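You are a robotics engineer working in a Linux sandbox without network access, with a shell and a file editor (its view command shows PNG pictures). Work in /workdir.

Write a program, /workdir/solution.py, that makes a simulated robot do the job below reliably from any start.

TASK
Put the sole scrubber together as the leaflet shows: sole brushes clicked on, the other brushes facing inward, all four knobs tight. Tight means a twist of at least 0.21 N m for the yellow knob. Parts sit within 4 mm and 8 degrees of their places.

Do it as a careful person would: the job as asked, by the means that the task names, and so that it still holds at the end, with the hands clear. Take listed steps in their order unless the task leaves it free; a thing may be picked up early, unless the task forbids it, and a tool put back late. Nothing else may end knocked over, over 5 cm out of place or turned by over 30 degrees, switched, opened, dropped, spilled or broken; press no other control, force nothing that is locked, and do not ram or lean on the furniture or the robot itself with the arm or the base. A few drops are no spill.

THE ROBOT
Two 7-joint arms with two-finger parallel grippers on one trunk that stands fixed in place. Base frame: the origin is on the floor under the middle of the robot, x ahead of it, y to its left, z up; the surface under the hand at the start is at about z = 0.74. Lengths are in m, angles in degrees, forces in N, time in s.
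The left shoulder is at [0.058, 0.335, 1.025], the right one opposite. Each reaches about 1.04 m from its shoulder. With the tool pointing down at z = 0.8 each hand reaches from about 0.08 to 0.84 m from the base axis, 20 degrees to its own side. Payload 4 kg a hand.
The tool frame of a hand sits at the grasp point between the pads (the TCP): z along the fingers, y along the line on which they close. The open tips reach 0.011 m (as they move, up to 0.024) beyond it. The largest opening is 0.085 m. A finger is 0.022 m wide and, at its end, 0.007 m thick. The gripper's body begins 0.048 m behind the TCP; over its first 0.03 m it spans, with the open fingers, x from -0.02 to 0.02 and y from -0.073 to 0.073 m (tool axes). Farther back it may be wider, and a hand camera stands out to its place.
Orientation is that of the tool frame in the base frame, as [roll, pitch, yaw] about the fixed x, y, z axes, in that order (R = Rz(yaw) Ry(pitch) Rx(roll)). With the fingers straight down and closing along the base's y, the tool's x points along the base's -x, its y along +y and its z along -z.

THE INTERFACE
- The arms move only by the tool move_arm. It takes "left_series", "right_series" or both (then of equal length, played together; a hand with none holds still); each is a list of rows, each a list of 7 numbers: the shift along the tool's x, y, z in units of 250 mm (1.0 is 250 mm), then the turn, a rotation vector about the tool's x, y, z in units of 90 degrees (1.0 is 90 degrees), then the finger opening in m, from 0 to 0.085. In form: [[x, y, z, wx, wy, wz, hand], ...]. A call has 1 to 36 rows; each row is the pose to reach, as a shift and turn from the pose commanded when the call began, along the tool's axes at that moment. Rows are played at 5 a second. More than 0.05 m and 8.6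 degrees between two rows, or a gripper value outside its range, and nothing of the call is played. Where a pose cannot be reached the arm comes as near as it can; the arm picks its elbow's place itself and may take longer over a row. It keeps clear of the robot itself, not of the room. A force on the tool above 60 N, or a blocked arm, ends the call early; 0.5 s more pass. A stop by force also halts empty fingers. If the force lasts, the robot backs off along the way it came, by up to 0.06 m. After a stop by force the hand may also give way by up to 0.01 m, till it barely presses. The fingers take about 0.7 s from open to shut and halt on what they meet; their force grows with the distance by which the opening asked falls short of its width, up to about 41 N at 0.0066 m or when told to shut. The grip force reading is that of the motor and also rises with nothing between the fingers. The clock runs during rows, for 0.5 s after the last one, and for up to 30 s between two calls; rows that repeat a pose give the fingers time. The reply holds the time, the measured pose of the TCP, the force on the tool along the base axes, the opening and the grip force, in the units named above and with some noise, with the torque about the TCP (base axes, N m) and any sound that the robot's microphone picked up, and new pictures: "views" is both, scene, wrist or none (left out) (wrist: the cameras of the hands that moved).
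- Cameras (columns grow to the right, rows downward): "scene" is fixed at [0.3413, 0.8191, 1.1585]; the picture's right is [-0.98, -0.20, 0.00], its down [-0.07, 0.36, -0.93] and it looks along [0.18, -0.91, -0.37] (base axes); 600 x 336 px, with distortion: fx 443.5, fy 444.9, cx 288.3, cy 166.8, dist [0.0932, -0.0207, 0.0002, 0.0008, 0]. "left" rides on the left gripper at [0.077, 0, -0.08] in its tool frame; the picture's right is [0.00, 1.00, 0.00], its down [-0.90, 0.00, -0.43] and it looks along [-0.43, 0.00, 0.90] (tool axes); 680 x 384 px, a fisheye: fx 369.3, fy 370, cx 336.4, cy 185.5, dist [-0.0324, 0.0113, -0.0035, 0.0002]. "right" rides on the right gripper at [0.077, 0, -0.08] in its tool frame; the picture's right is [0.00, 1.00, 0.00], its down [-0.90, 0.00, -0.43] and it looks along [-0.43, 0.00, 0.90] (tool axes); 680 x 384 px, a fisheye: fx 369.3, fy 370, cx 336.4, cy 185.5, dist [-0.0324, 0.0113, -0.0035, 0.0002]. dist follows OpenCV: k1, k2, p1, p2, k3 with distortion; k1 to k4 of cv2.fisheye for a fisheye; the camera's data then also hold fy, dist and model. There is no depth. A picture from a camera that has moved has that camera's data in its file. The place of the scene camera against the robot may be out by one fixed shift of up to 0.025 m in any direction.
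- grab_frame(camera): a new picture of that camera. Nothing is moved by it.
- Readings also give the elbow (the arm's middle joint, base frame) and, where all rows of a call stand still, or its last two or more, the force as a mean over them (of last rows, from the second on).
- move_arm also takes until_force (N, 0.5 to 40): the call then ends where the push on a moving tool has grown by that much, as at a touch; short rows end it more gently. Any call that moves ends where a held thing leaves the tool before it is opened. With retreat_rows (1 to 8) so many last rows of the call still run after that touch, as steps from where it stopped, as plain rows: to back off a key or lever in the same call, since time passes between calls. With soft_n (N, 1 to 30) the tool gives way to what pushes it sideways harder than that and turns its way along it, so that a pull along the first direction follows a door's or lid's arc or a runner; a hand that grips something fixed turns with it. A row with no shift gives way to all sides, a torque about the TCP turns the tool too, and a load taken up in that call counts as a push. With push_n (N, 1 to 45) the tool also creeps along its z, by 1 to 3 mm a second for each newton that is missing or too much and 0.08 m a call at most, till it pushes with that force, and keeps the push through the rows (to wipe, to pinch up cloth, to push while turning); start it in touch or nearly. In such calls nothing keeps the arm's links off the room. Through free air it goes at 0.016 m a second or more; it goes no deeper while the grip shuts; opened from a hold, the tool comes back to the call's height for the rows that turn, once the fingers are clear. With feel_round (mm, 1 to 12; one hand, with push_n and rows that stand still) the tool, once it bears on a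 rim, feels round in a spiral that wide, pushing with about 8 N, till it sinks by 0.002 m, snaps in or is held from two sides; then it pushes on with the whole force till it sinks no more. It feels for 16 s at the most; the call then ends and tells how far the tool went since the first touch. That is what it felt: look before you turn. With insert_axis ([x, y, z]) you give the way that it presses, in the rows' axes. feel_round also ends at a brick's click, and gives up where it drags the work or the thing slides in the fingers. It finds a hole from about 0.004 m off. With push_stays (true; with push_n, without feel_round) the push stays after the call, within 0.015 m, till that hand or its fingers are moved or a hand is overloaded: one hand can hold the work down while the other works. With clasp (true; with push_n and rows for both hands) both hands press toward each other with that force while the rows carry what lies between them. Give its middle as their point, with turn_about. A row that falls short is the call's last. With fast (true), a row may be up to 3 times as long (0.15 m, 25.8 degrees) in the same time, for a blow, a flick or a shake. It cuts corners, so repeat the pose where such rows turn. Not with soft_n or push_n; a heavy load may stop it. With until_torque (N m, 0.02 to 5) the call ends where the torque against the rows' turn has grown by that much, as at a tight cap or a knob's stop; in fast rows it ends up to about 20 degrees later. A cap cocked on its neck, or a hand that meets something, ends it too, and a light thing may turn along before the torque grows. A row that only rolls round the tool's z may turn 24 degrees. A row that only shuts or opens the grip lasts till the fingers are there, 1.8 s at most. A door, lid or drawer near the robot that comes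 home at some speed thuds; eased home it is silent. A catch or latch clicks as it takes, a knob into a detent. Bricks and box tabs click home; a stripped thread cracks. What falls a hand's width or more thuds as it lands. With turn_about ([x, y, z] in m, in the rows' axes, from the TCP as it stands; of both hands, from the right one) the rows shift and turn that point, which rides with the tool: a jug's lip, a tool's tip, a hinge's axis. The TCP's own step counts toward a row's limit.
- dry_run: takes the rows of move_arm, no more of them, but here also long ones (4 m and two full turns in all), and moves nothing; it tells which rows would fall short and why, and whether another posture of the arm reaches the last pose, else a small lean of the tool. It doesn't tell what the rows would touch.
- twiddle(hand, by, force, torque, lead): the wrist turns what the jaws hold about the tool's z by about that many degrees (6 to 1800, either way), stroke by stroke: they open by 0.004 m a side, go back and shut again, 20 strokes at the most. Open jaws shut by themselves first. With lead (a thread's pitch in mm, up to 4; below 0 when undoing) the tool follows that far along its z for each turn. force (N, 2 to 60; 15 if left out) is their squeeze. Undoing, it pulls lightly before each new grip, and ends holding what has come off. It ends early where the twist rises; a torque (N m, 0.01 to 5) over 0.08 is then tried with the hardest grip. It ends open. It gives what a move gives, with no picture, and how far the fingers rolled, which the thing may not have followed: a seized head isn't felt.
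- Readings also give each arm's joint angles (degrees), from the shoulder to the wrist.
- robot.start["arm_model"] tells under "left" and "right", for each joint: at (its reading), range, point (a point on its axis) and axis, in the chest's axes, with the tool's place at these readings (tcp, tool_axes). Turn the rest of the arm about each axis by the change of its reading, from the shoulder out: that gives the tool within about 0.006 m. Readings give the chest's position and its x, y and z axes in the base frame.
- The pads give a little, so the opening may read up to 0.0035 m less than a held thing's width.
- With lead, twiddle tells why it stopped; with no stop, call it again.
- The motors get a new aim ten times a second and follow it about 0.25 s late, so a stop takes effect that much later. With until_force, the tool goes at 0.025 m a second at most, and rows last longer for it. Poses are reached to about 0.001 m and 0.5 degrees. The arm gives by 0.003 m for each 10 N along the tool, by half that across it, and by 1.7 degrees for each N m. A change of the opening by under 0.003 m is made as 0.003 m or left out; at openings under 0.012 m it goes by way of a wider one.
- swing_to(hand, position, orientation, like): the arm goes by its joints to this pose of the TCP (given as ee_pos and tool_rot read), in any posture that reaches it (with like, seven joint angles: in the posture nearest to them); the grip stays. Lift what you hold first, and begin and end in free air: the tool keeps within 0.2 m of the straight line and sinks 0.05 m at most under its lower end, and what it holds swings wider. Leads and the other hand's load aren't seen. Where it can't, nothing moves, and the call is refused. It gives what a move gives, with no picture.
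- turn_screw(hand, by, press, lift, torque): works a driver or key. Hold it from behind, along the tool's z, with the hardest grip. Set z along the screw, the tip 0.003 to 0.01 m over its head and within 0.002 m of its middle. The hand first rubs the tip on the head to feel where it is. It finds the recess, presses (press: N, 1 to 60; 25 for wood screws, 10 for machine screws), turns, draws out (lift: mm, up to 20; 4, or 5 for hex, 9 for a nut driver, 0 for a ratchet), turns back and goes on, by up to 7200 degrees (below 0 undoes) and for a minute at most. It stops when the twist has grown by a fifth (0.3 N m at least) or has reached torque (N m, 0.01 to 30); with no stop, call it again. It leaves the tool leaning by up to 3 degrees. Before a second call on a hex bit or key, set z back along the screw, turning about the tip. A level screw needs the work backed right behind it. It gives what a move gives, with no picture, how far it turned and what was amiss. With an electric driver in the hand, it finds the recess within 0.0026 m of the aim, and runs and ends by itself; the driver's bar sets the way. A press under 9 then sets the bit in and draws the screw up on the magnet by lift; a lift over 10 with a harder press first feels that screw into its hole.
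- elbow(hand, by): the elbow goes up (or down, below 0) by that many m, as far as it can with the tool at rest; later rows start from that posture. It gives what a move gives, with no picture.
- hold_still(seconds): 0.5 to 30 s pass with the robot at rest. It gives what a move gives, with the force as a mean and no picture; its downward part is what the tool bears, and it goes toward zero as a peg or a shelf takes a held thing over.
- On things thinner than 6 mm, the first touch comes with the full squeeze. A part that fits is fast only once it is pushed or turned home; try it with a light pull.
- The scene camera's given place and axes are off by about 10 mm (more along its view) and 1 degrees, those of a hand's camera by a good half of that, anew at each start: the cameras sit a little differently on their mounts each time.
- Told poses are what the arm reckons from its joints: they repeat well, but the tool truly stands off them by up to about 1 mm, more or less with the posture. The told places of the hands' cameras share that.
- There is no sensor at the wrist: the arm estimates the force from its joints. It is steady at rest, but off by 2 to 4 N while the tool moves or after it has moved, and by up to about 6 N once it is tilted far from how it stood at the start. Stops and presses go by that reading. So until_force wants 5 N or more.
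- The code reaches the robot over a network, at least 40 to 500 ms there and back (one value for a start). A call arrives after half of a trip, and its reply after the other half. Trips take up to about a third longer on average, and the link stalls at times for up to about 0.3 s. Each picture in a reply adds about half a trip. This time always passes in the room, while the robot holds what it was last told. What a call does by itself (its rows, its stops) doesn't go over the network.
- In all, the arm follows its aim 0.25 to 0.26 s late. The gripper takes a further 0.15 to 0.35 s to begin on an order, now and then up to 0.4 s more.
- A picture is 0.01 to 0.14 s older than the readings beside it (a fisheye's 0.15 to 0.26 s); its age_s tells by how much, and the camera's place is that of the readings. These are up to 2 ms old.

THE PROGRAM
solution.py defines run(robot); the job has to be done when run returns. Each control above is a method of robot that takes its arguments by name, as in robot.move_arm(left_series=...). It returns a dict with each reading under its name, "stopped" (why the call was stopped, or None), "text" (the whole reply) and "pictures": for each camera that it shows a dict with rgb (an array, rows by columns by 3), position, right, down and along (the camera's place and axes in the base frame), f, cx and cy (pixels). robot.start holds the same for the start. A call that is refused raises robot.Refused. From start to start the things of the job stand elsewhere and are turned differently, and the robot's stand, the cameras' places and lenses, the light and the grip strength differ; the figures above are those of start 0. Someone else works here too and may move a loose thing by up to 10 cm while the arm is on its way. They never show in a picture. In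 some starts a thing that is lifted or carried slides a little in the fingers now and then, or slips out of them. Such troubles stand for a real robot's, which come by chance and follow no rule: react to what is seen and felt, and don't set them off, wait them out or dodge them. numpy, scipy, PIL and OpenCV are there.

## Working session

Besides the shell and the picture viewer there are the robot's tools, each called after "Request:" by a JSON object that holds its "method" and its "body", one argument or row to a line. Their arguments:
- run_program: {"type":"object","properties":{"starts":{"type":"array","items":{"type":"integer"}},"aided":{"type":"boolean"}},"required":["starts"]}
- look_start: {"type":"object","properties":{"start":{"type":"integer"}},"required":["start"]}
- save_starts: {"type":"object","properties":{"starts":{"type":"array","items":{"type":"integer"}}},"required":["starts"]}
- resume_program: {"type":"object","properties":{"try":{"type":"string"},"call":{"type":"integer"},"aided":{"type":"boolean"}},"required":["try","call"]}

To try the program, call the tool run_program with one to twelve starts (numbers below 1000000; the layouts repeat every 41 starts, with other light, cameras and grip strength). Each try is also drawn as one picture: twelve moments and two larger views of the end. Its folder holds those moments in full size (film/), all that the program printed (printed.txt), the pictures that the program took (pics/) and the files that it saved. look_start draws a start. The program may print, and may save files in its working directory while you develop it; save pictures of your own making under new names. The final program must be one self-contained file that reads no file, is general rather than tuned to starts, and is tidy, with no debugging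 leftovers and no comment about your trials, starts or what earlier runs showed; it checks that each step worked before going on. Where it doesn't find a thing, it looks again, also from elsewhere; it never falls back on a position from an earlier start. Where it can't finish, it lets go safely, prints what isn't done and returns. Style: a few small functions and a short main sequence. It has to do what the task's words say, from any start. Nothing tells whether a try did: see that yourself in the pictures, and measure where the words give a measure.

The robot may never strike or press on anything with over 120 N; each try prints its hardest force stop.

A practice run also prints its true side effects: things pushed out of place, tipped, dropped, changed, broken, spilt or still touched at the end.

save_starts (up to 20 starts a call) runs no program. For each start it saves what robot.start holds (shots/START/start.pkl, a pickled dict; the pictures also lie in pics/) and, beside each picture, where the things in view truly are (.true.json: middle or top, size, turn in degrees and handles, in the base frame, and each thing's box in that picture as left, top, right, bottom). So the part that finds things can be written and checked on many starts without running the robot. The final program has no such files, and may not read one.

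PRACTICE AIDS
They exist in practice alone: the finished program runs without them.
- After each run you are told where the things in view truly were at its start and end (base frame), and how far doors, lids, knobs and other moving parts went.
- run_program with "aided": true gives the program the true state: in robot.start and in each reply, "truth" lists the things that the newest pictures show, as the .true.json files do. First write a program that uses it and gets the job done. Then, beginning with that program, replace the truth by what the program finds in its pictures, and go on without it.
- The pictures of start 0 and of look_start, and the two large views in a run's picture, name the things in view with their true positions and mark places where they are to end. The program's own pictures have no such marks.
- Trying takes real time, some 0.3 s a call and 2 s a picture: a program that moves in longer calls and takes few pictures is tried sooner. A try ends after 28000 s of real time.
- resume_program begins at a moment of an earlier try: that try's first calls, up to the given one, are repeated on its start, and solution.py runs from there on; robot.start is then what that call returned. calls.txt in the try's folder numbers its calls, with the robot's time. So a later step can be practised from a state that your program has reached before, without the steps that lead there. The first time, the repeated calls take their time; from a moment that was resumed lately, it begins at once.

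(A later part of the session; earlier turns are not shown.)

```bash
cd /workdir && wc -l src/*.py && cat src/a_head.py src/b_parts.py
```

```text
   83 src/a_head.py
  198 src/b_parts.py
  306 src/c_vision.py
  150 src/d_arm.py
  101 src/e_plan.py
  102 src/f_bench.py
  276 src/g_job.py
 1216 total
"""Puts the sole scrubber together with two arms, in the order of its leaflet."""
from collections import namedtuple
from functools import lru_cache
from itertools import islice, product

import cv2
import numpy as np
from numpy.linalg import inv, norm
from scipy.spatial.transform import Rotation

TABLE = 0.74
HOVER = 0.857       # what hangs above this height clears the posts
TRANSIT = 0.93      # swings begin and end above this height
WIDEST = 0.085
ATTEMPTS = 8
LOW, HIGH = np.array([0.32, -0.54]), np.array([0.92, 0.54])      # the part of the bench that is searched
X, Y, UP = np.eye(3)
ON_TABLE = np.eye(6)[:, [0, 1, 5]]      # of three shifts and three turns, those that leave a thing on the table


class Trouble(Exception):
    """A step did not work out."""


def require(condition, complaint):
    if not condition:
        raise Trouble(complaint)


# ---------------------------------------------------------------- geometry

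def unit(vector):
    return np.asarray(vector, float) / max(norm(vector), 1e-9)


def rot(axis, degrees):
    return cv2.Rodrigues(unit(axis) * np.radians(degrees))[0]


def pose(position=(0, 0, 0), turn=np.eye(3)):
    matrix = np.eye(4)
    matrix[:3, :3], matrix[:3, 3] = turn, position
    return matrix


def carry(frame, points):
    return np.asarray(points) @ frame[:3, :3].T + frame[:3, 3]


def shifted(frame, shift):
    return pose(frame[:3, 3] + shift, frame[:3, :3])


def backed(tool, distance):
    return shifted(tool, -distance * tool[:3, 2])


def turned(frame, axis, degrees, about):
    """The frame turned round an axis through a point."""
    return pose(about, rot(axis, degrees)) @ shifted(frame, -about)


def turn_between(a, b):
    return np.degrees(norm(cv2.Rodrigues(a[:3, :3].T @ b[:3, :3])[0]))


def gap(a, b):
    return norm(a[:3, 3] - b[:3, 3])


def tilt(frame):
    return np.degrees(np.arccos(np.clip(frame[2, 2], -1, 1)))


def down(yaw, pitch=0.0):
    """Fingers down, camera on the side of yaw, fingertips leaning toward that side by pitch."""
    return rot(UP, yaw) @ np.diag([1.0, -1.0, -1.0]) @ rot(Y, pitch)


def ramp(value, low, high):
    return np.clip((value - low) / (high - low), 0, 1)


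# ---------------------------------------------------------------- the parts

class Solid:
    """An upright prism of one colour; its size and the middle of its underside are given in mm."""

    def __init__(self, colour, size, foot=(0, 0, 0), sides=4, facing=0):
        self.colour, self.half, self.facing = colour, np.array(size) / 2000, facing
        self.middle = np.array(foot) / 1000 + UP * self.half[2]
        angles = (np.arange(sides) + (sides == 4) / 2) * 2 * np.pi / sides
        ring = np.c_[np.cos(angles), np.sin(angles), 0 * angles] * (2 ** 0.5 if sides == 4 else 1)
        self.corners = self.middle + np.r_[ring - UP, ring + UP] * self.half
        grid = np.array(list(product(*(np.linspace(-1, 1, int(length / 6) + 2) for length in size))))
        skin = grid[np.abs(grid).max(1) == 1]
        if sides != 4:
            skin[:, :2] /= np.maximum(norm(skin[:, :2], axis=1), 1)[:, None]
        self.skin = self.middle + skin * self.half


def spot(colour, diameter, place):
    """A round patch on the top of a part or, at height 0, on its underside."""
    return Solid(colour, (diameter, diameter, 0), place, 12, 1 if place[2] else -1)


POSTS = [(x, y) for y in (40, -64) for x in (-94.5, 94.5)]
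STUDS = [(0, 33), (0, -57)]
MODELS = {
    'base': [Solid('green', (224, 220, 13)), Solid('green', (111, 26, 39), (0, 93, 0)),
             spot('hole', 12, (-47, -98, 13.5)), spot('hole', 12, (47, -98, 13.5)), spot('pale', 14, (0, -98, 13.5)),
             *[Solid(None, (8, 8, 104), (x, y, 0)) for x, y in POSTS]],
    'holder': [Solid('black', (108, 30, 20))],
    'cream sole brush': [Solid('cream', (29, 150, 14)), Solid('cream', (24, 145, 21), (0, 0, 12))],
    'black sole brush': [Solid('black', (29, 150, 13)), Solid('black', (23, 143, 21), (0, 0, 12))],
    'toe brush': [Solid('wood', (90, 13, 85)), Solid('red', (76, 18, 37), (0, -15.5, 42))],
    'sleeve': [spot('bore', 11, (0, 0, 38)), Solid(None, (20, 20, 38), sides=12)],
    'side brush': [Solid('wood', (22, 147, 39.5), (-14, 0, 0)), Solid('blue', (27, 136, 31), (11, 0, 4)),
                   *[spot('hole', 11, (-14, y, z)) for y in (-52, 52) for z in (0, 39.5)]],
    'knob': [Solid('yellow', (33, 33, 12), (0, 0, 7), 6), Solid('yellow', (21, 21, 7), sides=12),
             spot('hole', 9, (0, 0, 19)), spot('hole', 9, (0, 0, 0))],
}
BASE, HOLDER, CREAM, BLACK, TOE, SLEEVE, SIDE, KNOB = MODELS
FALLEN_SLEEVE = [Solid('shine', (13, 13, 38), (-4, 0, 0), 12), MODELS[SLEEVE][1]]      # it mirrors the ceiling
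PERIOD = {HOLDER: 180, CREAM: 180, BLACK: 180, SLEEVE: 30, KNOB: 60}      # a turn that leaves it looking the same

# The leaflet: each part, its place on the base, and how far it slides down into that place.
Seat = namedtuple('Seat', 'kind frame slide')
LEAFLET = [Seat(kind, pose(np.array(place) / 1000, rot(UP, yaw)), slide / 1000) for kind, place, yaw, slide in [
    (CREAM, (0, -12, 14), 0, 7),
    *[(BLACK, (x, -12, 14), 0, 7) for x in (47, -47)],
    (TOE, (0, 93, 18), 0, 22),
    *[(SLEEVE, (x, y, 14), 0, 90) for x, y in POSTS],
    *[(SIDE, (x, -12, 53), yaw, 51) for x, yaw in ((80.5, 180), (-80.5, 0))],
    *[(KNOB, (x, y, 100), 0, 4) for x, y in POSTS]]]


class Part:
    """A thing of a kind at a pose, and how many points of its outline were shown and hit when it was last seen."""

    def __init__(self, kind, frame, shape=None):
        self.kind, self.frame, self.shape = kind, frame, shape or MODELS[kind]
        self.hits = self.shown = 0

    @property
    def solids(self):
        return FALLEN_SLEEVE if self.kind == SLEEVE and self.frame[2, 2] < 0.7 else self.shape

    @property
    def match(self):
        return self.hits / max(self.shown, 1)

    @property
    def corners(self):
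        return carry(self.frame, np.vstack([solid.corners for solid in self.solids]))

    @property
    def skin(self):
        return carry(self.frame, np.vstack([solid.skin for solid in self.solids if not solid.facing]))

    @property
    def middle(self):
        corners = self.corners
        return (corners.min(0) + corners.max(0)) / 2

    def distance(self, points):
        """How near the points come to the boxes round its solids; below 0 inside."""
        local = carry(inv(self.frame), np.reshape(points, (-1, 3)))
        return min((np.abs(local - solid.middle) - solid.half).max(1).min(initial=1) for solid in self.solids)


def resting(kind, turn, place=(0, 0)):
    """A part turned like that, on the table (a toe brush only stands in its holder) with its middle over place."""
    part = Part(kind, pose(turn=turn))
    floor = TABLE + 0.0035 * (kind == TOE and tilt(part.frame) < 1)
    part.frame[:3, 3] = *(place[:2] - part.middle[:2]), floor - part.corners[:, 2].min()
    return part


def twins(kind, frame):
    """The poses in which a part lies just as it does in this one."""
    return [frame @ pose(turn=rot(UP, turn)) for turn in range(0, 360, PERIOD.get(kind, 360))]


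def finger_reach(opening):
    """How far the fingertips stand beyond the TCP."""
    return 0.057 * np.sqrt(1 - ((opening / 2 - 0.0055) / 0.057) ** 2) - 0.033


@lru_cache(maxsize=None)
def hand_solids(millimetres):
    """Boxes round a gripper at that opening: six for the fingers, then its palm, wrist and camera."""
    half, tip = millimetres / 2, finger_reach(millimetres / 1000) * 1000
    knuckle = max(half + 32, 50)
    finger = [(22, half + 9, tip - 20, tip), (24, half + 15, tip - 40, tip - 20), (38, knuckle, -48, tip - 40)]
    return [*[Solid(None, (width, outer - half, front - back), (0, side * (outer + half) / 2, back))
              for width, outer, back, front in finger for side in (1, -1)],
            Solid(None, (40, 2 * max(knuckle, 60), 120), (0, 0, -168)),
            Solid(None, (84, 84, 180), (0, 0, -248)), Solid(None, (60, 50, 62), (70, 0, -130))]


def hand(tool, opening):
    return Part('hand', tool, hand_solids(round(opening * 1000)))


# ---------------------------------------------------------------- rests and grips

# A way to lie on the table, upright first: the part's turn, the solids that show from above, and how to pinch it:
# the hand's yaw, the width between the pads, how high the fingertips end, and where, from the part's middle (mm).
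Rest = namedtuple('Rest', 'turn telling yaw width lowest places', defaults=[(0,), 0, 0, 0, ()])
UPRIGHT, ENDS = np.eye(3), [(0, 48), (0, -48)]
RESTS = {
    BASE: [Rest(UPRIGHT)],
    HOLDER: [Rest(UPRIGHT)],
    CREAM: [Rest(UPRIGHT, (0,), 90, 28, 3, [(0, 0), (0, 12), (0, -12)]),
            Rest(rot(Y, 96), (0, 1), 90, 35, 6, ENDS), Rest(rot(Y, 180), (0,), 90, 28, 12, ENDS)],
    TOE: [Rest(UPRIGHT, (0, 1), 0, 32, 58, [(x, 0) for x in (0, 20, -20, 31, -31)]),
          Rest(rot(X, 90)), Rest(rot(X, 67)), Rest(rot(X, -90), (0, 1), 0, 37, 15, [(22, 18), (-22, 18)])],
    SLEEVE: [Rest(UPRIGHT, (0,), 0, 20, 21, [(0, 0)]), Rest(rot(Y, 90), (0,), 0, 20, 1.5, [(0, 0)])],
    SIDE: [Rest(UPRIGHT, (0, 1), 90, 50, 12, [(0, 0), (0, 15), (0, -15)]),
           Rest(rot(Y, 90), (0,), 90, 40, 18, ENDS), Rest(rot(Y, -90), (1,), 90, 40, 6, ENDS)],
    KNOB: [Rest(UPRIGHT, (0,), 90, 31, 4, [(0, 0)]), Rest(rot(Y, 63), (0, 1), 0, 31, 2, [(2, 0)]),
           Rest(rot(Y, 90), (0, 1), 0, 31, 4, [(3, 0)]), Rest(rot(X, 90), (0, 1), 90, 31, 2, [(0, -3)]),
           Rest(rot(Y, 180), (0,), 90, 31, 1.5, [(0, 0)])],
}
RESTS[BLACK] = RESTS[CREAM]
TOE_BACK = 0.007      # from the middle of the toe brush's plate to its back

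# A grip: the tool's pose in the part's frame, the width between the pads, the opening on the way in, a cost, and what
# it is good for: to 'mount' the part, to 'pass' it to the other hand, or only to 'move' it.
Grip = namedtuple('Grip', 'frame width opening cost use')


@lru_cache(maxsize=None)
def pinches(kind, number=0):
    """Grips from above on a part in one of its rests, straight down or leaning round the line of closing."""
    rest, small = RESTS[kind][number], kind in (KNOB, SLEEVE)
    model, width, grips = resting(kind, rest.turn if small else rest.turn.round()), rest.width / 1000, []
    use, room = ('move' if small else 'pass', 0.014) if number else ('mount', 0.01)
    pitches = (0, 20, -20, 40, -40, 50, -50) if number else (0, 10, -10, 20, -20, 30, -30, 42, -42)
    for pitch, place, flip in product(pitches, rest.places, (0, 180)):
        turn = down(rest.yaw + flip, pitch)
        pad = np.array([*place, rest.lowest + np.abs(turn[2]) @ (11, 0, 10)]) / 1000 + UP * TABLE
        tool = pose(pad - turn[:, 2] * (finger_reach(width) - 0.01), turn)
        if Part('hand', tool, hand_solids(rest.width)[6:]).distance(model.skin) > 0.004:
            frame = inv(model.frame) @ tool
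            cost = (180 - tilt(frame)) / 10 if use == 'move' else abs(pitch) / 30 + 0.3 * any(place)
            grips.append(Grip(frame, width, width + room, cost, use))
    return grips


@lru_cache(maxsize=None)
def makeshifts(kind):
    """Pinches for moving an upright brush that is far off or hemmed in: askew, high up or near an end."""
    grips = []
    for grip, roll in product(pinches(kind)[:2], (10, -10, 20, -20)):
        slope = np.sin(np.radians(abs(roll)))
        frame = shifted(grip.frame @ turned(np.eye(4), X, roll, UP * 0.012), UP * slope * 0.025)
        grips.append(Grip(frame, grip.width + slope * 0.008, grip.opening + slope * 0.03, 2 + abs(roll) / 10, 'move'))
    for grip, (along, up) in product(pinches(kind)[::3] if kind != TOE else [], ((0, 0.014), (0.04, 0), (-0.04, 0))):
        grips.append(grip._replace(frame=shifted(grip.frame, (0, along, up)), cost=grip.cost + 2, use='move'))
    return grips


@lru_cache(maxsize=None)
def spans():
    """Grips on the back of the toe brush, across its whole length, which the fingers only just span."""
    return [Grip(pose((x, TOE_BACK - 0.009 + finger_reach(WIDEST), 0.0425), rot(X, -90) @ down(yaw)),
                 WIDEST, WIDEST, 1 + abs(x) * 80, 'pass') for x in (0, 0.008, -0.008, 0.016, -0.016) for yaw in (0, 180)]


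def grips_on(part):
    """The grips of the rest that the part's pose is nearest to."""
    number = int(np.argmax([rest.turn[2] @ part.frame[2, :3] for rest in RESTS[part.kind]]))
    if part.kind in (KNOB, SLEEVE):
        return pinches(part.kind, number)
    if part.kind == TOE and number in (1, 2):
        return spans() + makeshifts(TOE)
    return pinches(part.kind, number) if number else pinches(part.kind) + makeshifts(part.kind)
```

```bash
cd /workdir && cat src/c_vision.py
```

```text
# ---------------------------------------------------------------- seeing

class Lens:
    """What is learnt about a hand camera: how it sits on its mount, and its colour cast."""

    def __init__(self):
        self.offset, self.white = np.zeros(6), None


class View:
    """One picture of a hand camera, as maps of how much each pixel shows each colour."""

    def __init__(self, picture, lens, gripper):
        self.picture, self.lens = picture, lens
        self.told = np.array([picture['right'], picture['down'], picture['along']], float).T
        self.free = np.ones(picture['rgb'].shape[:2], np.float32)
        for solid in gripper.solids[:7]:
            shadow = self.pixels(carry(gripper.frame, solid.skin))
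            cv2.fillConvexPoly(self.free, cv2.convexHull(shadow.astype(np.int32)), 0)
        self.free = cv2.erode(self.free, np.ones((5, 5) if lens.offset.any() else (25, 25)))
        self.colours = self.sort_colours()

    @property
    def centre(self):
        return self.picture['position'] + self.told @ self.lens.offset[:3]

    @property
    def axes(self):
        return self.told @ cv2.Rodrigues(self.lens.offset[3:])[0]

    def pixels(self, points):
        local, picture = (points - self.centre) @ self.axes, self.picture
        radius = np.hypot(local[..., 0], local[..., 1]) + 1e-9
        angle = np.minimum(np.arctan2(radius, local[..., 2]), 1.5)
        scale = angle * np.polyval([*picture['dist'][::-1], 1], angle * angle) / radius
        return local[..., :2] * scale[..., None] * (picture['f'], picture['fy']) + (picture['cx'], picture['cy'])

    def table_colour(self, logs):
        pixels = self.pixels(plane((0.42, -0.3), (0.8, 0.24), 0.005, TABLE))
        seen = read(logs, pixels)[read(self.free, pixels) == 1]
        return np.median(seen[seen.min(1) >= np.percentile(seen.min(1), 60)], 0)

    def sort_colours(self):
        logs = np.log(cv2.GaussianBlur(self.picture['rgb'].astype(np.float32) + 10, (0, 0), 0.7))
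        if self.lens.white is None:
            self.lens.white = self.table_colour(logs)
        logs -= self.lens.white
        light, red, blue = logs.mean(2), logs[..., 0] - logs[..., 1], logs[..., 2] - logs[..., 1]
        tint = np.hypot(red, blue)
        pale, hole = ramp(tint, 0.22, 0.12) * ramp(light, -0.5, -0.2), dark_spots(np.exp(light))
        rim = 1 - cv2.dilate(hole, np.ones((3, 3)))
        ground = cv2.morphologyEx(blur(light, 1), cv2.MORPH_OPEN, cv2.getStructuringElement(cv2.MORPH_ELLIPSE, (45, 45)))
        return {
            'green': ramp(-red, 0.06, 0.24) * ramp(-blue, -0.02, 0.06),
            'yellow': ramp(-blue, 0.1, 0.65) * ramp(cv2.erode(blue, np.ones((5, 5))), -0.5, -0.6),
            'wood': ramp(-blue, 0.08, 0.26) * ramp(red, 0.02, 0.12) * ramp(red, 0.5, 0.38) * ramp(blue, -0.68, -0.55),
            'red': ramp(red + blue, 0.08, 0.35) * ramp(red, 0.08, 0.25),
            'blue': ramp(blue, 0.14, 0.34) * ramp(light, -0.3, -0.6),
            'black': ramp(np.exp(light), 0.6, 0.3) * ramp(tint, 0.22, 0.12),
            'cream': ramp(blur(red - blue, 1), 0.04, 0.12) * ramp(tint, 0.32, 0.24) * ramp(light, 0.15, 0.0),
            'bore': hole * ramp(blur(pale * rim, 2) / (blur(rim, 2) + 1e-6), 0.3, 0.6),
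            'shine': ramp(light - ground, 0.08, 0.28) * ramp(light, -0.15, 0.05) * ramp(tint, 0.16, 0.1),
            'rough': ramp(blur(np.abs(light - blur(light, 1.5)), 1.5), 0.015, 0.045),
            'hole': hole,
            'pale': pale,
        }


def read(image, pixels):
    return cv2.remap(image, pixels.astype(np.float32), None, cv2.INTER_LINEAR)


def blur(image, sigma):
    return cv2.GaussianBlur(image, (0, 0), sigma)


def plane(low, high, cell, height):
    """A level grid of points; rows run along x, columns along y."""
    axes = [np.arange(low[i], high[i], cell) for i in (0, 1)]
    return np.stack(np.meshgrid(*axes, height, indexing='ij'), -1)[:, :, 0]


def dark_spots(grey):
    """How much each pixel belongs to a small round patch that is darker than what surrounds it."""
    spots = np.zeros_like(grey)
    for size in (17, 45):
        dark = ramp(grey / cv2.morphologyEx(grey, cv2.MORPH_CLOSE, np.ones((size, size))), 0.85, 0.5)
        _, labels, boxes, _ = cv2.connectedComponentsWithStats((dark > 0.5).astype(np.uint8))
        longest = boxes[:, 2:4].max(1)
        compact = (longest < size) & (boxes[:, 4] > 0.3 * longest ** 2)
        spots = np.maximum(spots, dark * cv2.dilate(compact[labels].astype(np.uint8), np.ones((5, 5))))
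    return spots


def hidden(eye, points, part, solid, others):
    """Which points of a solid other solids hide from the eye, or merge with by having its colour."""
    blocks = [(other, block) for other in {part, *others} for block in other.solids
              if not block.facing and not (other is part and (block is solid or not block.colour))]
    if not blocks:
        return np.zeros(len(points), bool)
    axes = np.array([other.frame[:3, :3] for other, _ in blocks])
    middles = np.array([carry(other.frame, block.middle) for other, block in blocks])
    halves = np.array([block.half * (1 if len(block.corners) == 8 else (0.85, 0.85, 1)) for _, block in blocks]) - 3e-4
    start, rays = (eye - middles)[:, None] @ axes, (points - eye) @ axes + 1e-9
    near, far = (-halves[:, None] - start) / rays, (halves[:, None] - start) / rays
    enter, leave = np.minimum(near, far).max(2), np.maximum(near, far).min(2)
    alike = np.array([[block.colour == solid.colour] for _, block in blocks])
    return ((enter < leave) & (leave > 0) & ((enter < 0.995) | alike)).any(0)


def outline(view, part, solid, others):
    """Points of the solid's outline that the view shows, with their pixels and outward directions."""
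    corners = carry(part.frame, solid.corners)
    local = (corners - view.centre) @ view.axes
    if local[:, 2].min() < 0.01 or (solid.facing and unit(view.centre - corners[0]) @ part.frame[:3, 2] * solid.facing < 0.3):
        return [], [], []
    hull = corners[cv2.convexHull((local[:, :2] / local[:, 2:]).astype(np.float32), returnPoints=False).ravel()]
    sides = np.roll(hull, -1, 0) - hull
    counts = np.ceil(norm(sides, axis=1) / 0.004 + 1e-6).astype(int)
    along = np.repeat(sides, counts, 0)
    points = np.repeat(hull, counts, 0) + along * np.concatenate([(np.arange(n) + 0.5) / n for n in counts])[:, None]
    pixels = view.pixels(points)
    outward = (view.pixels(points + along * 0.01) - pixels)[:, ::-1] * (1, -1)
    outward /= norm(outward, axis=1)[:, None] + 1e-9
    shown = read(view.free, pixels[:, None] + outward[:, None] * [[-3], [3]]).min(1) == 1
    if shown.any():
        shown[shown] = ~hidden(view.centre, points[shown], part, solid, others)
    return points[shown], pixels[shown], outward[shown]


def edge_misses(view, part, others, reach):
    """Outline points, their outward directions, and how many pixels farther out the colour really ends."""
    found = [(np.zeros((0, 3)), np.zeros((0, 2)), np.zeros(0))]
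    steps = np.arange(-reach - 2, reach + 2.25, 0.5)
    places = steps[4:-4] + 0.25
    for solid in part.solids:
        points, pixels, outward = outline(view, part, solid, others) if solid.colour else ([], [], [])
        if len(points):
            soft = 2.5 if solid.colour == 'shine' else 1
            total = np.cumsum(read(view.colours[solid.colour], pixels[:, None] + outward[:, None] * steps[:, None] * soft), 1)
            drop = (2 * total[:, 4:-4] - total[:, :-8] - total[:, 8:]) / 4
            best = np.argmax(drop - 0.2 * np.abs(places) / reach, 1)
            near = np.maximum(drop, 0) ** 4 * (np.abs(places - places[best, None]) < 1.6) + 1e-12
            misses = (near * places).sum(1) / near.sum(1) + 0.5
            found.append((points, outward / soft, np.where(drop.max(1) > 0.35, misses, np.nan)))
    return [np.concatenate(column) for column in zip(*found)]


def fit(parts, views, others=(), reaches=(10, 7, 4, 3), lens=None, freedom=ON_TABLE):
    """Moves the parts, and the lens if one is given, till their outlines lie on the edges in the views."""
    ends = 6 + freedom.shape[1] * np.arange(len(parts) + 1)
    stiffness = np.diag([1e5] * 3 + [100] * 3)
    for reach in reaches:
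        normal, pull = np.zeros((ends[-1], ends[-1])), np.zeros(ends[-1])
        normal[:6, :6] = stiffness / 10
        for part, first, last in zip(parts, ends, ends[1:]):
            normal[first:last, first:last] = freedom.T @ stiffness @ freedom
            middle, part.hits, part.shown = part.middle, 0, 0
            for view in views:
                points, outward, misses = edge_misses(view, part, others, reach)
                part.hits += np.sum(np.abs(misses) < max(2, 0.4 / norm(view.centre - middle)))
                part.shown += len(misses)
                points, outward, misses = (column[np.isfinite(misses)] for column in (points, outward, misses))
                nudged = view.pixels(points + np.eye(3)[:, None] * 1e-4) - view.pixels(points)
                slope = (nudged * outward).sum(2).T / 1e-4
                rows = np.zeros((len(points), ends[-1]))
                rows[:, first:last] = np.c_[slope, np.cross(points - middle, slope)] @ freedom
                if lens:
                    rows[:, :6] = -np.c_[slope @ view.told, np.cross(points - view.centre, slope) @ view.axes]
                weighted = rows.T / (1 + (misses / (reach / 3)) ** 2)
                normal += weighted @ rows
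                pull += weighted @ misses
        step = np.linalg.solve(normal, pull)
        for part, first, last in zip(parts, ends, ends[1:]):
            twist = freedom @ step[first:last]
            part.frame = shifted(turned(part.frame, twist[3:], np.degrees(norm(twist[3:])), part.middle), twist[:3])
        if lens:
            lens.offset = lens.offset + step[:6]


def top_map(views, colour, grid):
    """How much of a colour the views show at the points of a grid; views from above count most."""
    total = weights = 0
    for view in views:
        pixels, rays = view.pixels(grid), view.centre - grid
        weight = (read(view.free, pixels) == 1) * (rays[..., 2] / norm(rays, axis=2)) ** 4
        total, weights = total + weight * read(view.colours[colour], pixels), weights + weight
    return (total / (weights + 1e-6)).astype(np.float32)


def paint(image, points, corner, cell):
    """Marks the convex area that the points span on a map seen from above."""
    cells = np.round((points[:, :2] - corner)[:, ::-1] / cell * 16).astype(np.int32)
    return cv2.fillConvexPoly(image, cv2.convexHull(cells), 1, shift=4)


def stencil(part, colour, cell):
    """Weights for a top map: plus on the part's solids of that colour, minus on a band round them."""
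    size = int(np.abs(part.corners[:, :2]).max() / cell) + 6
    inside = np.zeros((2 * size + 1, 2 * size + 1), np.uint8)
    for solid in part.solids:
        if solid.colour == colour:
            paint(inside, carry(part.frame, solid.corners), -size * cell, cell)
    band = cv2.dilate(inside, np.ones((9, 9))) - cv2.dilate(inside, np.ones((3, 3)))
    return (inside / inside.sum() - band / band.sum()).astype(np.float32)


def sightings(kind, rest, views, low=LOW, high=HIGH):
    """Rough poses of parts of a kind that rest like that between two corners of the bench, the likeliest first."""
    cell = {BASE: 0.005, SLEEVE: 0.0015}.get(kind, 0.0025)
    model = resting(kind, rest.turn)
    telling = [model.solids[number] for number in rest.telling]
    grid = plane(low, high, cell, carry(model.frame, telling[-1].middle)[2])
    maps = {solid.colour: top_map(views, solid.colour, grid) for solid in telling}
    period = PERIOD.get(kind, 360) if abs(rest.turn[2, 2]) > 0.99 else 180 if kind == SLEEVE else 360
    yaws = np.arange(0, period, 30 if period == 30 else 10)
    scores = np.array([np.min([cv2.filter2D(top, -1, stencil(resting(kind, rot(UP, yaw) @ rest.turn), colour, cell),
                                            borderType=cv2.BORDER_CONSTANT) for colour, top in maps.items()], 0)
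                       for yaw in yaws])
    while scores.max() > (0.45 if 'shine' in maps else 0.15):
        turn, row, column = np.unravel_index(scores.argmax(), scores.shape)
        yield resting(kind, rot(UP, yaws[turn]) @ rest.turn, grid[row, column])
        alike = np.abs((yaws - yaws[turn] + 180) % 360 - 180) < (55 if period == 360 else 361)
        room = int(0.02 / cell)
        scores[alike, max(row - room, 0):row + room + 1, max(column - room, 0):column + room + 1] = 0


def bristle_colour(brush, views):
    """How far the views have their colour where a brush's bristles should show; that tells its head from its foot."""
    bristles, seen = brush.solids[1], [np.zeros(20)]
    points = carry(brush.frame, bristles.skin)
    for view in views:
        pixels = view.pixels(points)[None]
        shown = (read(view.free, pixels)[0] == 1) & ~hidden(view.centre, points, brush, bristles, [])
        seen.append(read(view.colours[bristles.colour], pixels)[0, shown])
    return np.concatenate(seen).mean()


def grain(sole, views):
    """From -1 to 1, how far the views are rough on a sole brush's bristles and smooth on its plate."""
    scores = []
    for solid, sign in zip(sole.solids, (-1, 1)):
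        spine = carry(sole.frame, solid.middle + Y * np.linspace(-0.06, 0.06, 25)[:, None])
        if spine[12, 2] > sole.middle[2] - 0.004:
            scores.append(sign * (2 * top_map(views, 'rough', spine[None] + UP * 0.008).mean() - 1))
    return np.mean(scores)


def propped(part):
    """Whether a part leans or lies on something, instead of resting on the table."""
    nearest = max(rest.turn[2] @ part.frame[2, :3] for rest in RESTS[part.kind])
    return nearest < np.cos(np.radians(7)) or part.corners[:, 2].min() > TABLE + 0.007


def merit(part, views):
    """How well a fitted part explains the views."""
    score = part.hits / (part.shown + 10) - 0.08 * propped(part)
    if part.kind in (TOE, SIDE):
        return score + bristle_colour(part, views)
    return score + (0.2 * grain(part, views) if part.kind in (CREAM, BLACK) else 0)


def likeliest(tried, views, known):
    """The best of some fitted parts; if none fits well, they are also tried leaning or lying on something."""
    ranked = sorted(tried, key=lambda part: -merit(part, views))
    loosened = [Part(part.kind, part.frame) for part in ranked[:10] if ranked[0].match < 0.8]
    for part in loosened:
        fit([part], views, known, (20, 14, 10, 7, 4, 3, 3), freedom=np.eye(6))
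    loosened = [part for part in loosened if propped(part) and part.corners[:, 2].min() > TABLE - 0.005]
    return max(ranked[:1] + loosened, key=lambda part: merit(part, views), default=None)


def find(kind, count, views, known, rests, low=LOW, high=HIGH):
    """Up to so many parts of a kind, in any of these rests, that the views show besides the known ones."""
    def new(part):
        alike = [other for other in known + found if MODELS[other.kind][0].colour == MODELS[kind][0].colour]
        return all(other.distance(part.middle) > 0.004 for other in alike)

    tried, found = [], []
    for rest in rests if count else []:
        fresh = filter(new, islice(sightings(kind, rest, views, low, high), 80))
        tried += islice(fresh, count + 4 if kind != TOE and abs(rest.turn[2, 2]) > 0.99 else 4 * count + 4)
    while len(found) < count:
        for part in tried:
            if not found or norm(part.middle - found[-1].middle) < 0.1:
                fit([part], views, known + found)
        best = likeliest(list(filter(new, tried)), views, known + found)
        if not best or not new(best) or merit(best, views) < 0.5:
            break
        found.append(best)
        tried = list(filter(new, tried))
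    return found


def calibrate(lens, views, rough):
    """Learns how a lens sits from its views of the base, and returns the base; each quarter turn is tried."""
    trials = []
    for turn in (0, 90, 180, 270):
        base, lens.offset = Part(BASE, rough.frame @ pose(turn=rot(UP, turn))), np.zeros(6)
        fit([base], views, reaches=(24, 14))
        fit([base], views, reaches=(20, 14, 10, 7, 4, 3), lens=lens)
        trials.append((base, lens.offset))
    base, lens.offset = max(trials, key=lambda trial: trial[0].match)
    return base
```

```bash
cd /workdir && cat src/d_arm.py src/e_plan.py src/f_bench.py
```

```text
# ---------------------------------------------------------------- the arms

class Arm:
    UPPER, FORE, HAND, STRETCH = 0.421, 0.314, 0.31, 0.722

    def __init__(self, robot, side):
        self.robot, self.side, self.sign = robot, side, 1 if side == 'left' else -1
        self.shoulder = np.array([0.06, 0.335 * self.sign, 1.025])
        self.lens, self.opening, self.parked, self.heard = Lens(), WIDEST, False, ''
        self.part = self.grip = self.hold = None      # what it holds, by which grip, and how that lies in the tool
        self.note(robot.start)

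    def note(self, reply):
        turn = Rotation.from_euler('xyz', reply[self.side + '_tool_rot'], degrees=True).as_matrix()
        self.tool, self.width = pose(reply[self.side + '_ee_pos'], turn), reply[self.side + '_grip_width']
        self.heard += ' '.join(line for line in reply['text'].splitlines() if line.startswith('heard'))
        if self.part:
            self.part.frame = self.tool @ self.hold

    def call(self, control, **arguments):
        """Runs a control and returns why it stopped early, if it did."""
        try:
            reply = getattr(self.robot, control)(**arguments)
        except self.robot.Refused as refusal:
            raise Trouble(f'{control} was refused: {refusal}') from refusal
        self.parked = False
        self.note(reply)
        return reply['stopped']

    def wrist(self, tool):
        return tool[:3, 3] - self.HAND * tool[:3, 2] - self.shoulder

    def joints(self, tool):
        """The joint angles for a pose, with the elbow up."""
        x, y, z = wrist = self.wrist(tool)
        a, b, c = self.UPPER, self.FORE, norm(wrist)
        bearing, elbow = np.arctan2(y, x), np.arccos(np.clip((c * c - a * a - b * b) / (2 * a * b), -1, 1))
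        lean = np.arccos(z / c) - np.arctan2(b * np.sin(elbow), a + b * np.cos(elbow))
        rest = (rot(UP, np.degrees(bearing)) @ rot(Y, np.degrees(lean + elbow))).T @ tool[:3, :3]
        return np.degrees([-self.sign * bearing, lean, 0, elbow, self.sign * np.arctan2(rest[1, 2], rest[0, 2]),
                           np.arccos(np.clip(rest[2, 2], -1, 1)), self.sign * np.arctan2(-rest[2, 1], rest[2, 0])])

    def strain(self, tool):
        """Near 0 for an easy pose, 1 at the edge of what the arm can do, and infinite beyond."""
        if norm(self.wrist(tool)) > self.STRETCH:
            return np.inf
        elbow, roll, bend, twist = np.abs(self.joints(tool)[3:])
        room = min(elbow - 21, 140 - elbow, 150 - roll, bend - 15, 112 - bend, (165 - twist) / 2)
        return 1 / (1 + room / 10) if room > 0 else np.inf

    def gripper(self):
        return hand(self.tool, self.width)

    def look(self):
        return View(self.robot.grab_frame(camera=self.side)['pictures'][self.side], self.lens, self.gripper())

    def follow(self, poses, **options):
        """Plays poses of the tool as rows."""
        steps = inv(self.tool) @ np.array(poses)
        turns = Rotation.from_matrix(steps[:, :3, :3]).as_rotvec(degrees=True)
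        rows = np.c_[steps[:, :3, 3] / 0.25, turns / 90, np.full(len(steps), self.opening)]
        return self.call('move_arm', **{self.side + '_series': rows.tolist()}, **options)

    def line(self, goal, stride):
        count = int(min(34, max(gap(self.tool, goal) / stride, turn_between(self.tool, goal) / 6))) + 1
        turn = cv2.Rodrigues(self.tool[:3, :3].T @ goal[:3, :3])[0]
        return [pose(self.tool[:3, 3] * (1 - share) + goal[:3, 3] * share,
                     self.tool[:3, :3] @ cv2.Rodrigues(turn * share)[0])
                for share in np.arange(1, count + 1) / count] + [goal]

    def move(self, goal, stride=0.025):
        """Goes straight to a pose through free air, and once more if it ends beside it."""
        for _ in range(2):
            stopped = self.follow(self.line(goal, stride))
            require(not stopped, f'the {self.side} arm was stopped: {stopped}')
            if gap(self.tool, goal) < 0.003:
                break
        require(gap(self.tool, goal) < 0.01, f'the {self.side} arm fell short')

    def feel(self, goal, force=6):
        """Goes slowly toward a pose, and tells whether it touched something on the way."""
        return bool(self.follow(self.line(goal, 0.004), until_force=force))

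    def press(self, force, **options):
        """Pushes straight down."""
        return self.follow([self.tool] * 4, push_n=force, insert_axis=(-self.tool[2, :3]).tolist(), **options)

    def fingers(self, opening):
        self.opening = float(np.clip(opening, 0, WIDEST))
        self.follow([self.tool])

    def spread(self, opening):
        if abs(self.opening - opening) > 0.002:
            self.fingers(opening)

    def swing(self, tool):
        angles = Rotation.from_matrix(tool[:3, :3]).as_euler('xyz', degrees=True)
        stopped = self.call('swing_to', hand=self.side, position=tool[:3, 3].tolist(), orientation=angles.tolist(),
                            like=self.joints(tool).tolist())
        require(not stopped, f'the swing of the {self.side} arm was stopped: {stopped}')

    def above(self, tool, height):
        """The pose raised till all that the hand carries is that high, and drawn in if the arm needs it."""
        things = [hand(tool, self.width)] + ([Part(self.part.kind, tool @ self.hold)] if self.part else [])
        tool = shifted(tool, UP * max(height - min(thing.corners[:, 2].min() for thing in things), 0))
        wrist = self.wrist(tool)
        excess = norm(wrist[:2]) - np.sqrt((self.STRETCH - 0.0005) ** 2 - wrist[2] ** 2)
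        return shifted(tool, -unit(wrist * (1, 1, 0)) * max(excess, 0))

    def rise(self):
        for height in (HOVER, TRANSIT):
            goal = self.above(self.tool, height)
            if goal[2, 3] - self.tool[2, 3] > 0.005:
                self.move(goal)

    def travel(self, tool):
        """Goes up, and over to a pose high above the given one."""
        self.rise()
        self.swing(self.above(tool, TRANSIT))
        self.check_hold()

    def park(self):
        if not self.parked:
            self.travel(pose((0.36, 0.5 * self.sign, 1.1), down(30 * self.sign)))
            self.parked = True

    def reach_for(self, part, grip):
        goal = part.frame @ grip.frame
        self.feel(goal)
        require(gap(self.tool, goal) < 0.005, f'the fingers met something by the {part.kind}')

    def grasp(self, part, grip):
        self.fingers(grip.width - 0.012)
        self.part, self.grip, self.hold = part, grip, inv(grip.frame)
        self.hold[2, 3] = (inv(self.tool) @ part.frame)[2, 3]
        self.check_hold()

    def held_grip(self):
        return self.grip._replace(frame=inv(self.hold))

    def check_hold(self):
        if self.part and abs(self.width - self.grip.width) > (0.008 if self.grip.makeshift else 0.004):
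            kind, self.part = self.part.kind, None
            raise Trouble(f'the {kind} is not in the fingers as it should be')

    def let_go(self, room=0.009):
        self.part = None
        self.fingers(self.width + room)


# ---------------------------------------------------------------- planning

Way = namedtuple('Way', 'cost arm grip frame')      # an arm has a grip on a part that is at a frame


def cheapest(choices):
    return min((choice for choice in choices if choice[0] < np.inf), key=lambda choice: choice[0], default=None)


def points_near(place, things):
    """Points on the things that a hand at that place could meet."""
    points = np.vstack([np.zeros((0, 3))] + [thing.skin for thing in things])
    return points[norm(points - place, axis=1) < 0.2]


def crowding(gripper, points):
    """A cost that grows as the gripper nears the points, and is infinite where it meets them or the table."""
    room = min(gripper.distance(points), 0.02)
    return 0.008 / (room + 0.004) if room > 0.001 and gripper.corners[:, 2].min() > TABLE else np.inf


def ways(arms, part, grips, things):
    """The best way for each arm and grip to hold a part among the things, and to lift it clear."""
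    points = points_near(part.middle, [thing for thing in things if thing is not part])
    rise = UP * (HOVER - part.corners[:, 2].min())
    for grip, arm in product(grips, arms):
        best = Way(np.inf, arm, grip, None)
        for twin in twins(part.kind, part.frame):
            tool = twin @ grip.frame
            cost = grip.cost + arm.strain(shifted(tool, rise))
            if cost < best.cost and arm.strain(tool) < np.inf:
                cost += crowding(hand(tool, grip.opening), points)
                best = cheapest([best, Way(cost, arm, grip, twin)]) or best
        if best.cost < np.inf:
            yield best


def seat_ways(arms, seat, base, things, grips=None):
    """The ways to put a part into its seat; a knob has to be held from straight above."""
    grips = [grip for grip in grips or pinches(seat.kind) if seat.kind != KNOB or tilt(grip.frame) > 179]
    return ways(arms, Part(seat.kind, base.frame @ seat.frame), grips, things)


def pick_ways(arms, part, things):
    return ways(arms, part, grips_on(part), things)


def same_hand(picks, puts):
    """The cheapest pair of a pick and a put by one arm with one grip."""
    pairs = ((pick.cost + put.cost, pick, put) for pick, put in product(picks, puts)
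             if pick.arm is put.arm and pick.grip is put.grip)
    return cheapest(pairs)


def meeting(giver, given, taker, taken):
    """The cost and the pose of a part in mid-air where one arm can take it from the other by these grips."""
    first, second = given[:3, 2], taken[:3, 2]
    across, below = unit(first - second), unit(first + second)
    choices = []
    for yaw, lean, x in product((0, 20, -20), (0, 20, 40), (0.5, 0.56)):
        turn = rot(UP, yaw) @ rot(Y, -lean) @ np.c_[-Y * giver.sign, -UP, X * giver.sign]
        frame = pose((x, 0, 0.99), turn @ np.c_[across, below, np.cross(across, below)].T)
        cost = giver.strain(frame @ given) + taker.strain(frame @ taken) + taker.strain(backed(frame @ taken, 0.13))
        choices.append((cost, frame))
    return cheapest(choices) or (np.inf, None)


def two_hands(picks, puts):
    """The cheapest pair of a pick by one arm and a put by the other, with room for both hands on the part."""
    best = (np.inf,)
    for pick, put in sorted(product(picks, puts), key=lambda pair: pair[0].cost + pair[1].cost):
        given, taken, cost = pick.grip, put.grip, pick.cost + put.cost
        if pick.arm is not put.arm and cost < best[0] and given.frame[:3, 2] @ taken.frame[:3, 2] < 0.6:
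            room = hand(taken.frame, taken.opening).distance(hand(given.frame, given.opening).skin)
            if room > 0.006:
                cost += 0.02 / room + meeting(pick.arm, given.frame, put.arm, taken.frame)[0]
                best = cheapest([best, (cost, pick, put)]) or best
    return cheapest([best])


def route(picks, puts):
    """The cheapest pick and put by one hand or, for a toe brush that is gripped across its back, by two."""
    return same_hand(picks, puts) or two_hands([pick for pick in picks if pick.grip.width == WIDEST], puts)


def within_reach(arms, base):
    """Whether the arms can get at the seats that are hardest to reach, with the base at that pose."""
    return all(any(seat_ways(arms, seat, base, [])) for seat in reversed(LEAFLET) if seat.kind in (KNOB, TOE))


def base_shift(arms, base, fixtures):
    """The shortest shift of the base that brings all its seats within reach, with some to spare."""
    for shift in sorted((np.array([x, y, 0]) / 100 for x in range(-12, 0) for y in range(-6, 7)),
                        key=lambda shift: norm(shift * (1, 1.5, 1))):
        moved = Part(BASE, shifted(base.frame, shift))
        if all(moved.distance(thing.skin) > min(0.012, base.distance(thing.skin) - 0.001) for thing in fixtures):
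            if within_reach(arms, Part(BASE, shifted(moved.frame, X * 0.008))):
                return shift
    raise Trouble('the base cannot be brought within reach')


# ---------------------------------------------------------------- the bench

# Where the left hand takes its pictures of the bench (x, y, z, yaw, pitch); the right hand mirrors it.
SURVEYS = [[(0.47, 0.25, 1.06, 0, 25), (0.66, 0.25, 1.06, 0, 25), (0.62, 0.04, 1.0, -90, 20), (0.56, 0, 1.02, 75, 10)],
           [(0.42, 0.08, 0.97, 0, 25), (0.44, 0.36, 0.97, 0, 25), (0.66, 0.38, 0.97, 0, 25), (0.64, 0.1, 0.97, 0, 25)]]


class Bench:
    """The arms, and what is known of the things before them."""

    def __init__(self, robot):
        self.arms = [Arm(robot, 'left'), Arm(robot, 'right')]
        self.base = self.area = None      # area: the outline of the patch on which the parts lay
        self.holders, self.loose, self.filled = [], [], []

    @property
    def unfilled(self):
        return [seat for seat in LEAFLET if not any(seat is other for other in self.filled)]

    @property
    def things(self):
        return [self.base, *self.holders, *self.loose, *map(self.seated, self.filled)]

    def seated(self, seat):
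        return Part(seat.kind, self.base.frame @ seat.frame)

    def other(self, arm):
        return self.arms[arm is self.arms[0]]

    def send(self, arm, tool):
        """Takes one arm high above a pose, with the other out of its way, and returns what it sees there."""
        self.other(arm).park()
        arm.travel(tool)
        return arm.look()

    def check(self, part, views, reaches=(14, 9, 5, 3), besides=()):
        """Fits a part to new views, in which it has to be about where it was thought to be."""
        fit([part], views, [*self.things, *besides], reaches)
        require(part.match > 0.45, f'the {part.kind} is not where it was')


def locate_base(bench, views):
    rough = next(sightings(BASE, RESTS[BASE][0], views), None)
    require(rough, 'the base is not in sight')
    if bench.area is None:
        for arm in bench.arms:
            bench.base = calibrate(arm.lens, [view for view in views if view.lens is arm.lens], rough)
    else:
        quarters = [rough.frame @ pose(turn=rot(UP, turn)) for turn in (0, 90, 180, 270)]
        bench.base.frame = min(quarters, key=lambda frame: turn_between(frame, bench.base.frame))
        fit([bench.base], views, bench.things, (24, 14))
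    bench.check(bench.base, views)


def locate_parts(bench, views):
    """Finds the parts that are still loose, and tells whether they are all there."""
    bench.loose = []
    for kind in (SIDE, TOE, KNOB, BLACK, CREAM, SLEEVE):
        bench.loose += find(kind, sum(seat.kind == kind for seat in bench.unfilled), views, bench.things)
    if not bench.holders:
        standing = [Part(HOLDER, shifted(part.frame, UP * (TABLE - part.frame[2, 3])))
                    for part in bench.loose if part.kind == TOE and tilt(part.frame) < 12]
        bench.holders = standing or find(HOLDER, 1, views, bench.things)
    return len(bench.loose) == len(bench.unfilled)


def refine(bench, views):
    """Sharpens the lenses on the parts with clean edges, and then all poses."""
    crisp = [bench.base] + [part for part in bench.loose if part.kind in (KNOB, SLEEVE, SIDE)]
    for arm in bench.arms:
        fit(crisp, [view for view in views if view.lens is arm.lens], bench.things, (4, 3), arm.lens)
    fit([bench.base, *bench.loose], views, bench.things, (4, 3))


def study_toe_brush(bench, views):
    """A toe brush that lies on its bristles hides them from above, so it is looked at from both sides."""
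    for toe in [part for part in bench.loose if part.kind == TOE and tilt(part.frame) > 12]:
        for arm in bench.arms:
            turns = [rot(UP, arm.sign * bearing) for bearing in (90, 70, 110, 50, 130)]
            tools = [pose(toe.middle + turn @ (0.24, 0, 0.2), turn @ down(0, -20)) for turn in turns]
            views = views + [bench.send(arm, tool) for tool in [tool for tool in tools if arm.strain(tool) < 0.7][:1]]
        bench.loose.remove(toe)
        bench.loose += find(TOE, 1, views, bench.things, toe.middle[:2] - 0.1, toe.middle[:2] + 0.1) or [toe]


def take_stock(bench):
    """Looks the bench over, a second time from elsewhere if a part is missing."""
    views, bench.loose = [], []
    for arm in bench.arms:
        arm.spread(WIDEST)
    for stations in SURVEYS:
        views += [bench.send(arm, pose((x, y * arm.sign, z), down(yaw * arm.sign, pitch)))
                  for arm in bench.arms for x, y, z, yaw, pitch in stations]
        locate_base(bench, views)
        if locate_parts(bench, views):
            break
    refine(bench, views)
    study_toe_brush(bench, views)
    if bench.area is None:
        bench.area = cv2.convexHull(np.vstack([thing.corners[:, :2] for thing in bench.things]).astype(np.float32))
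```

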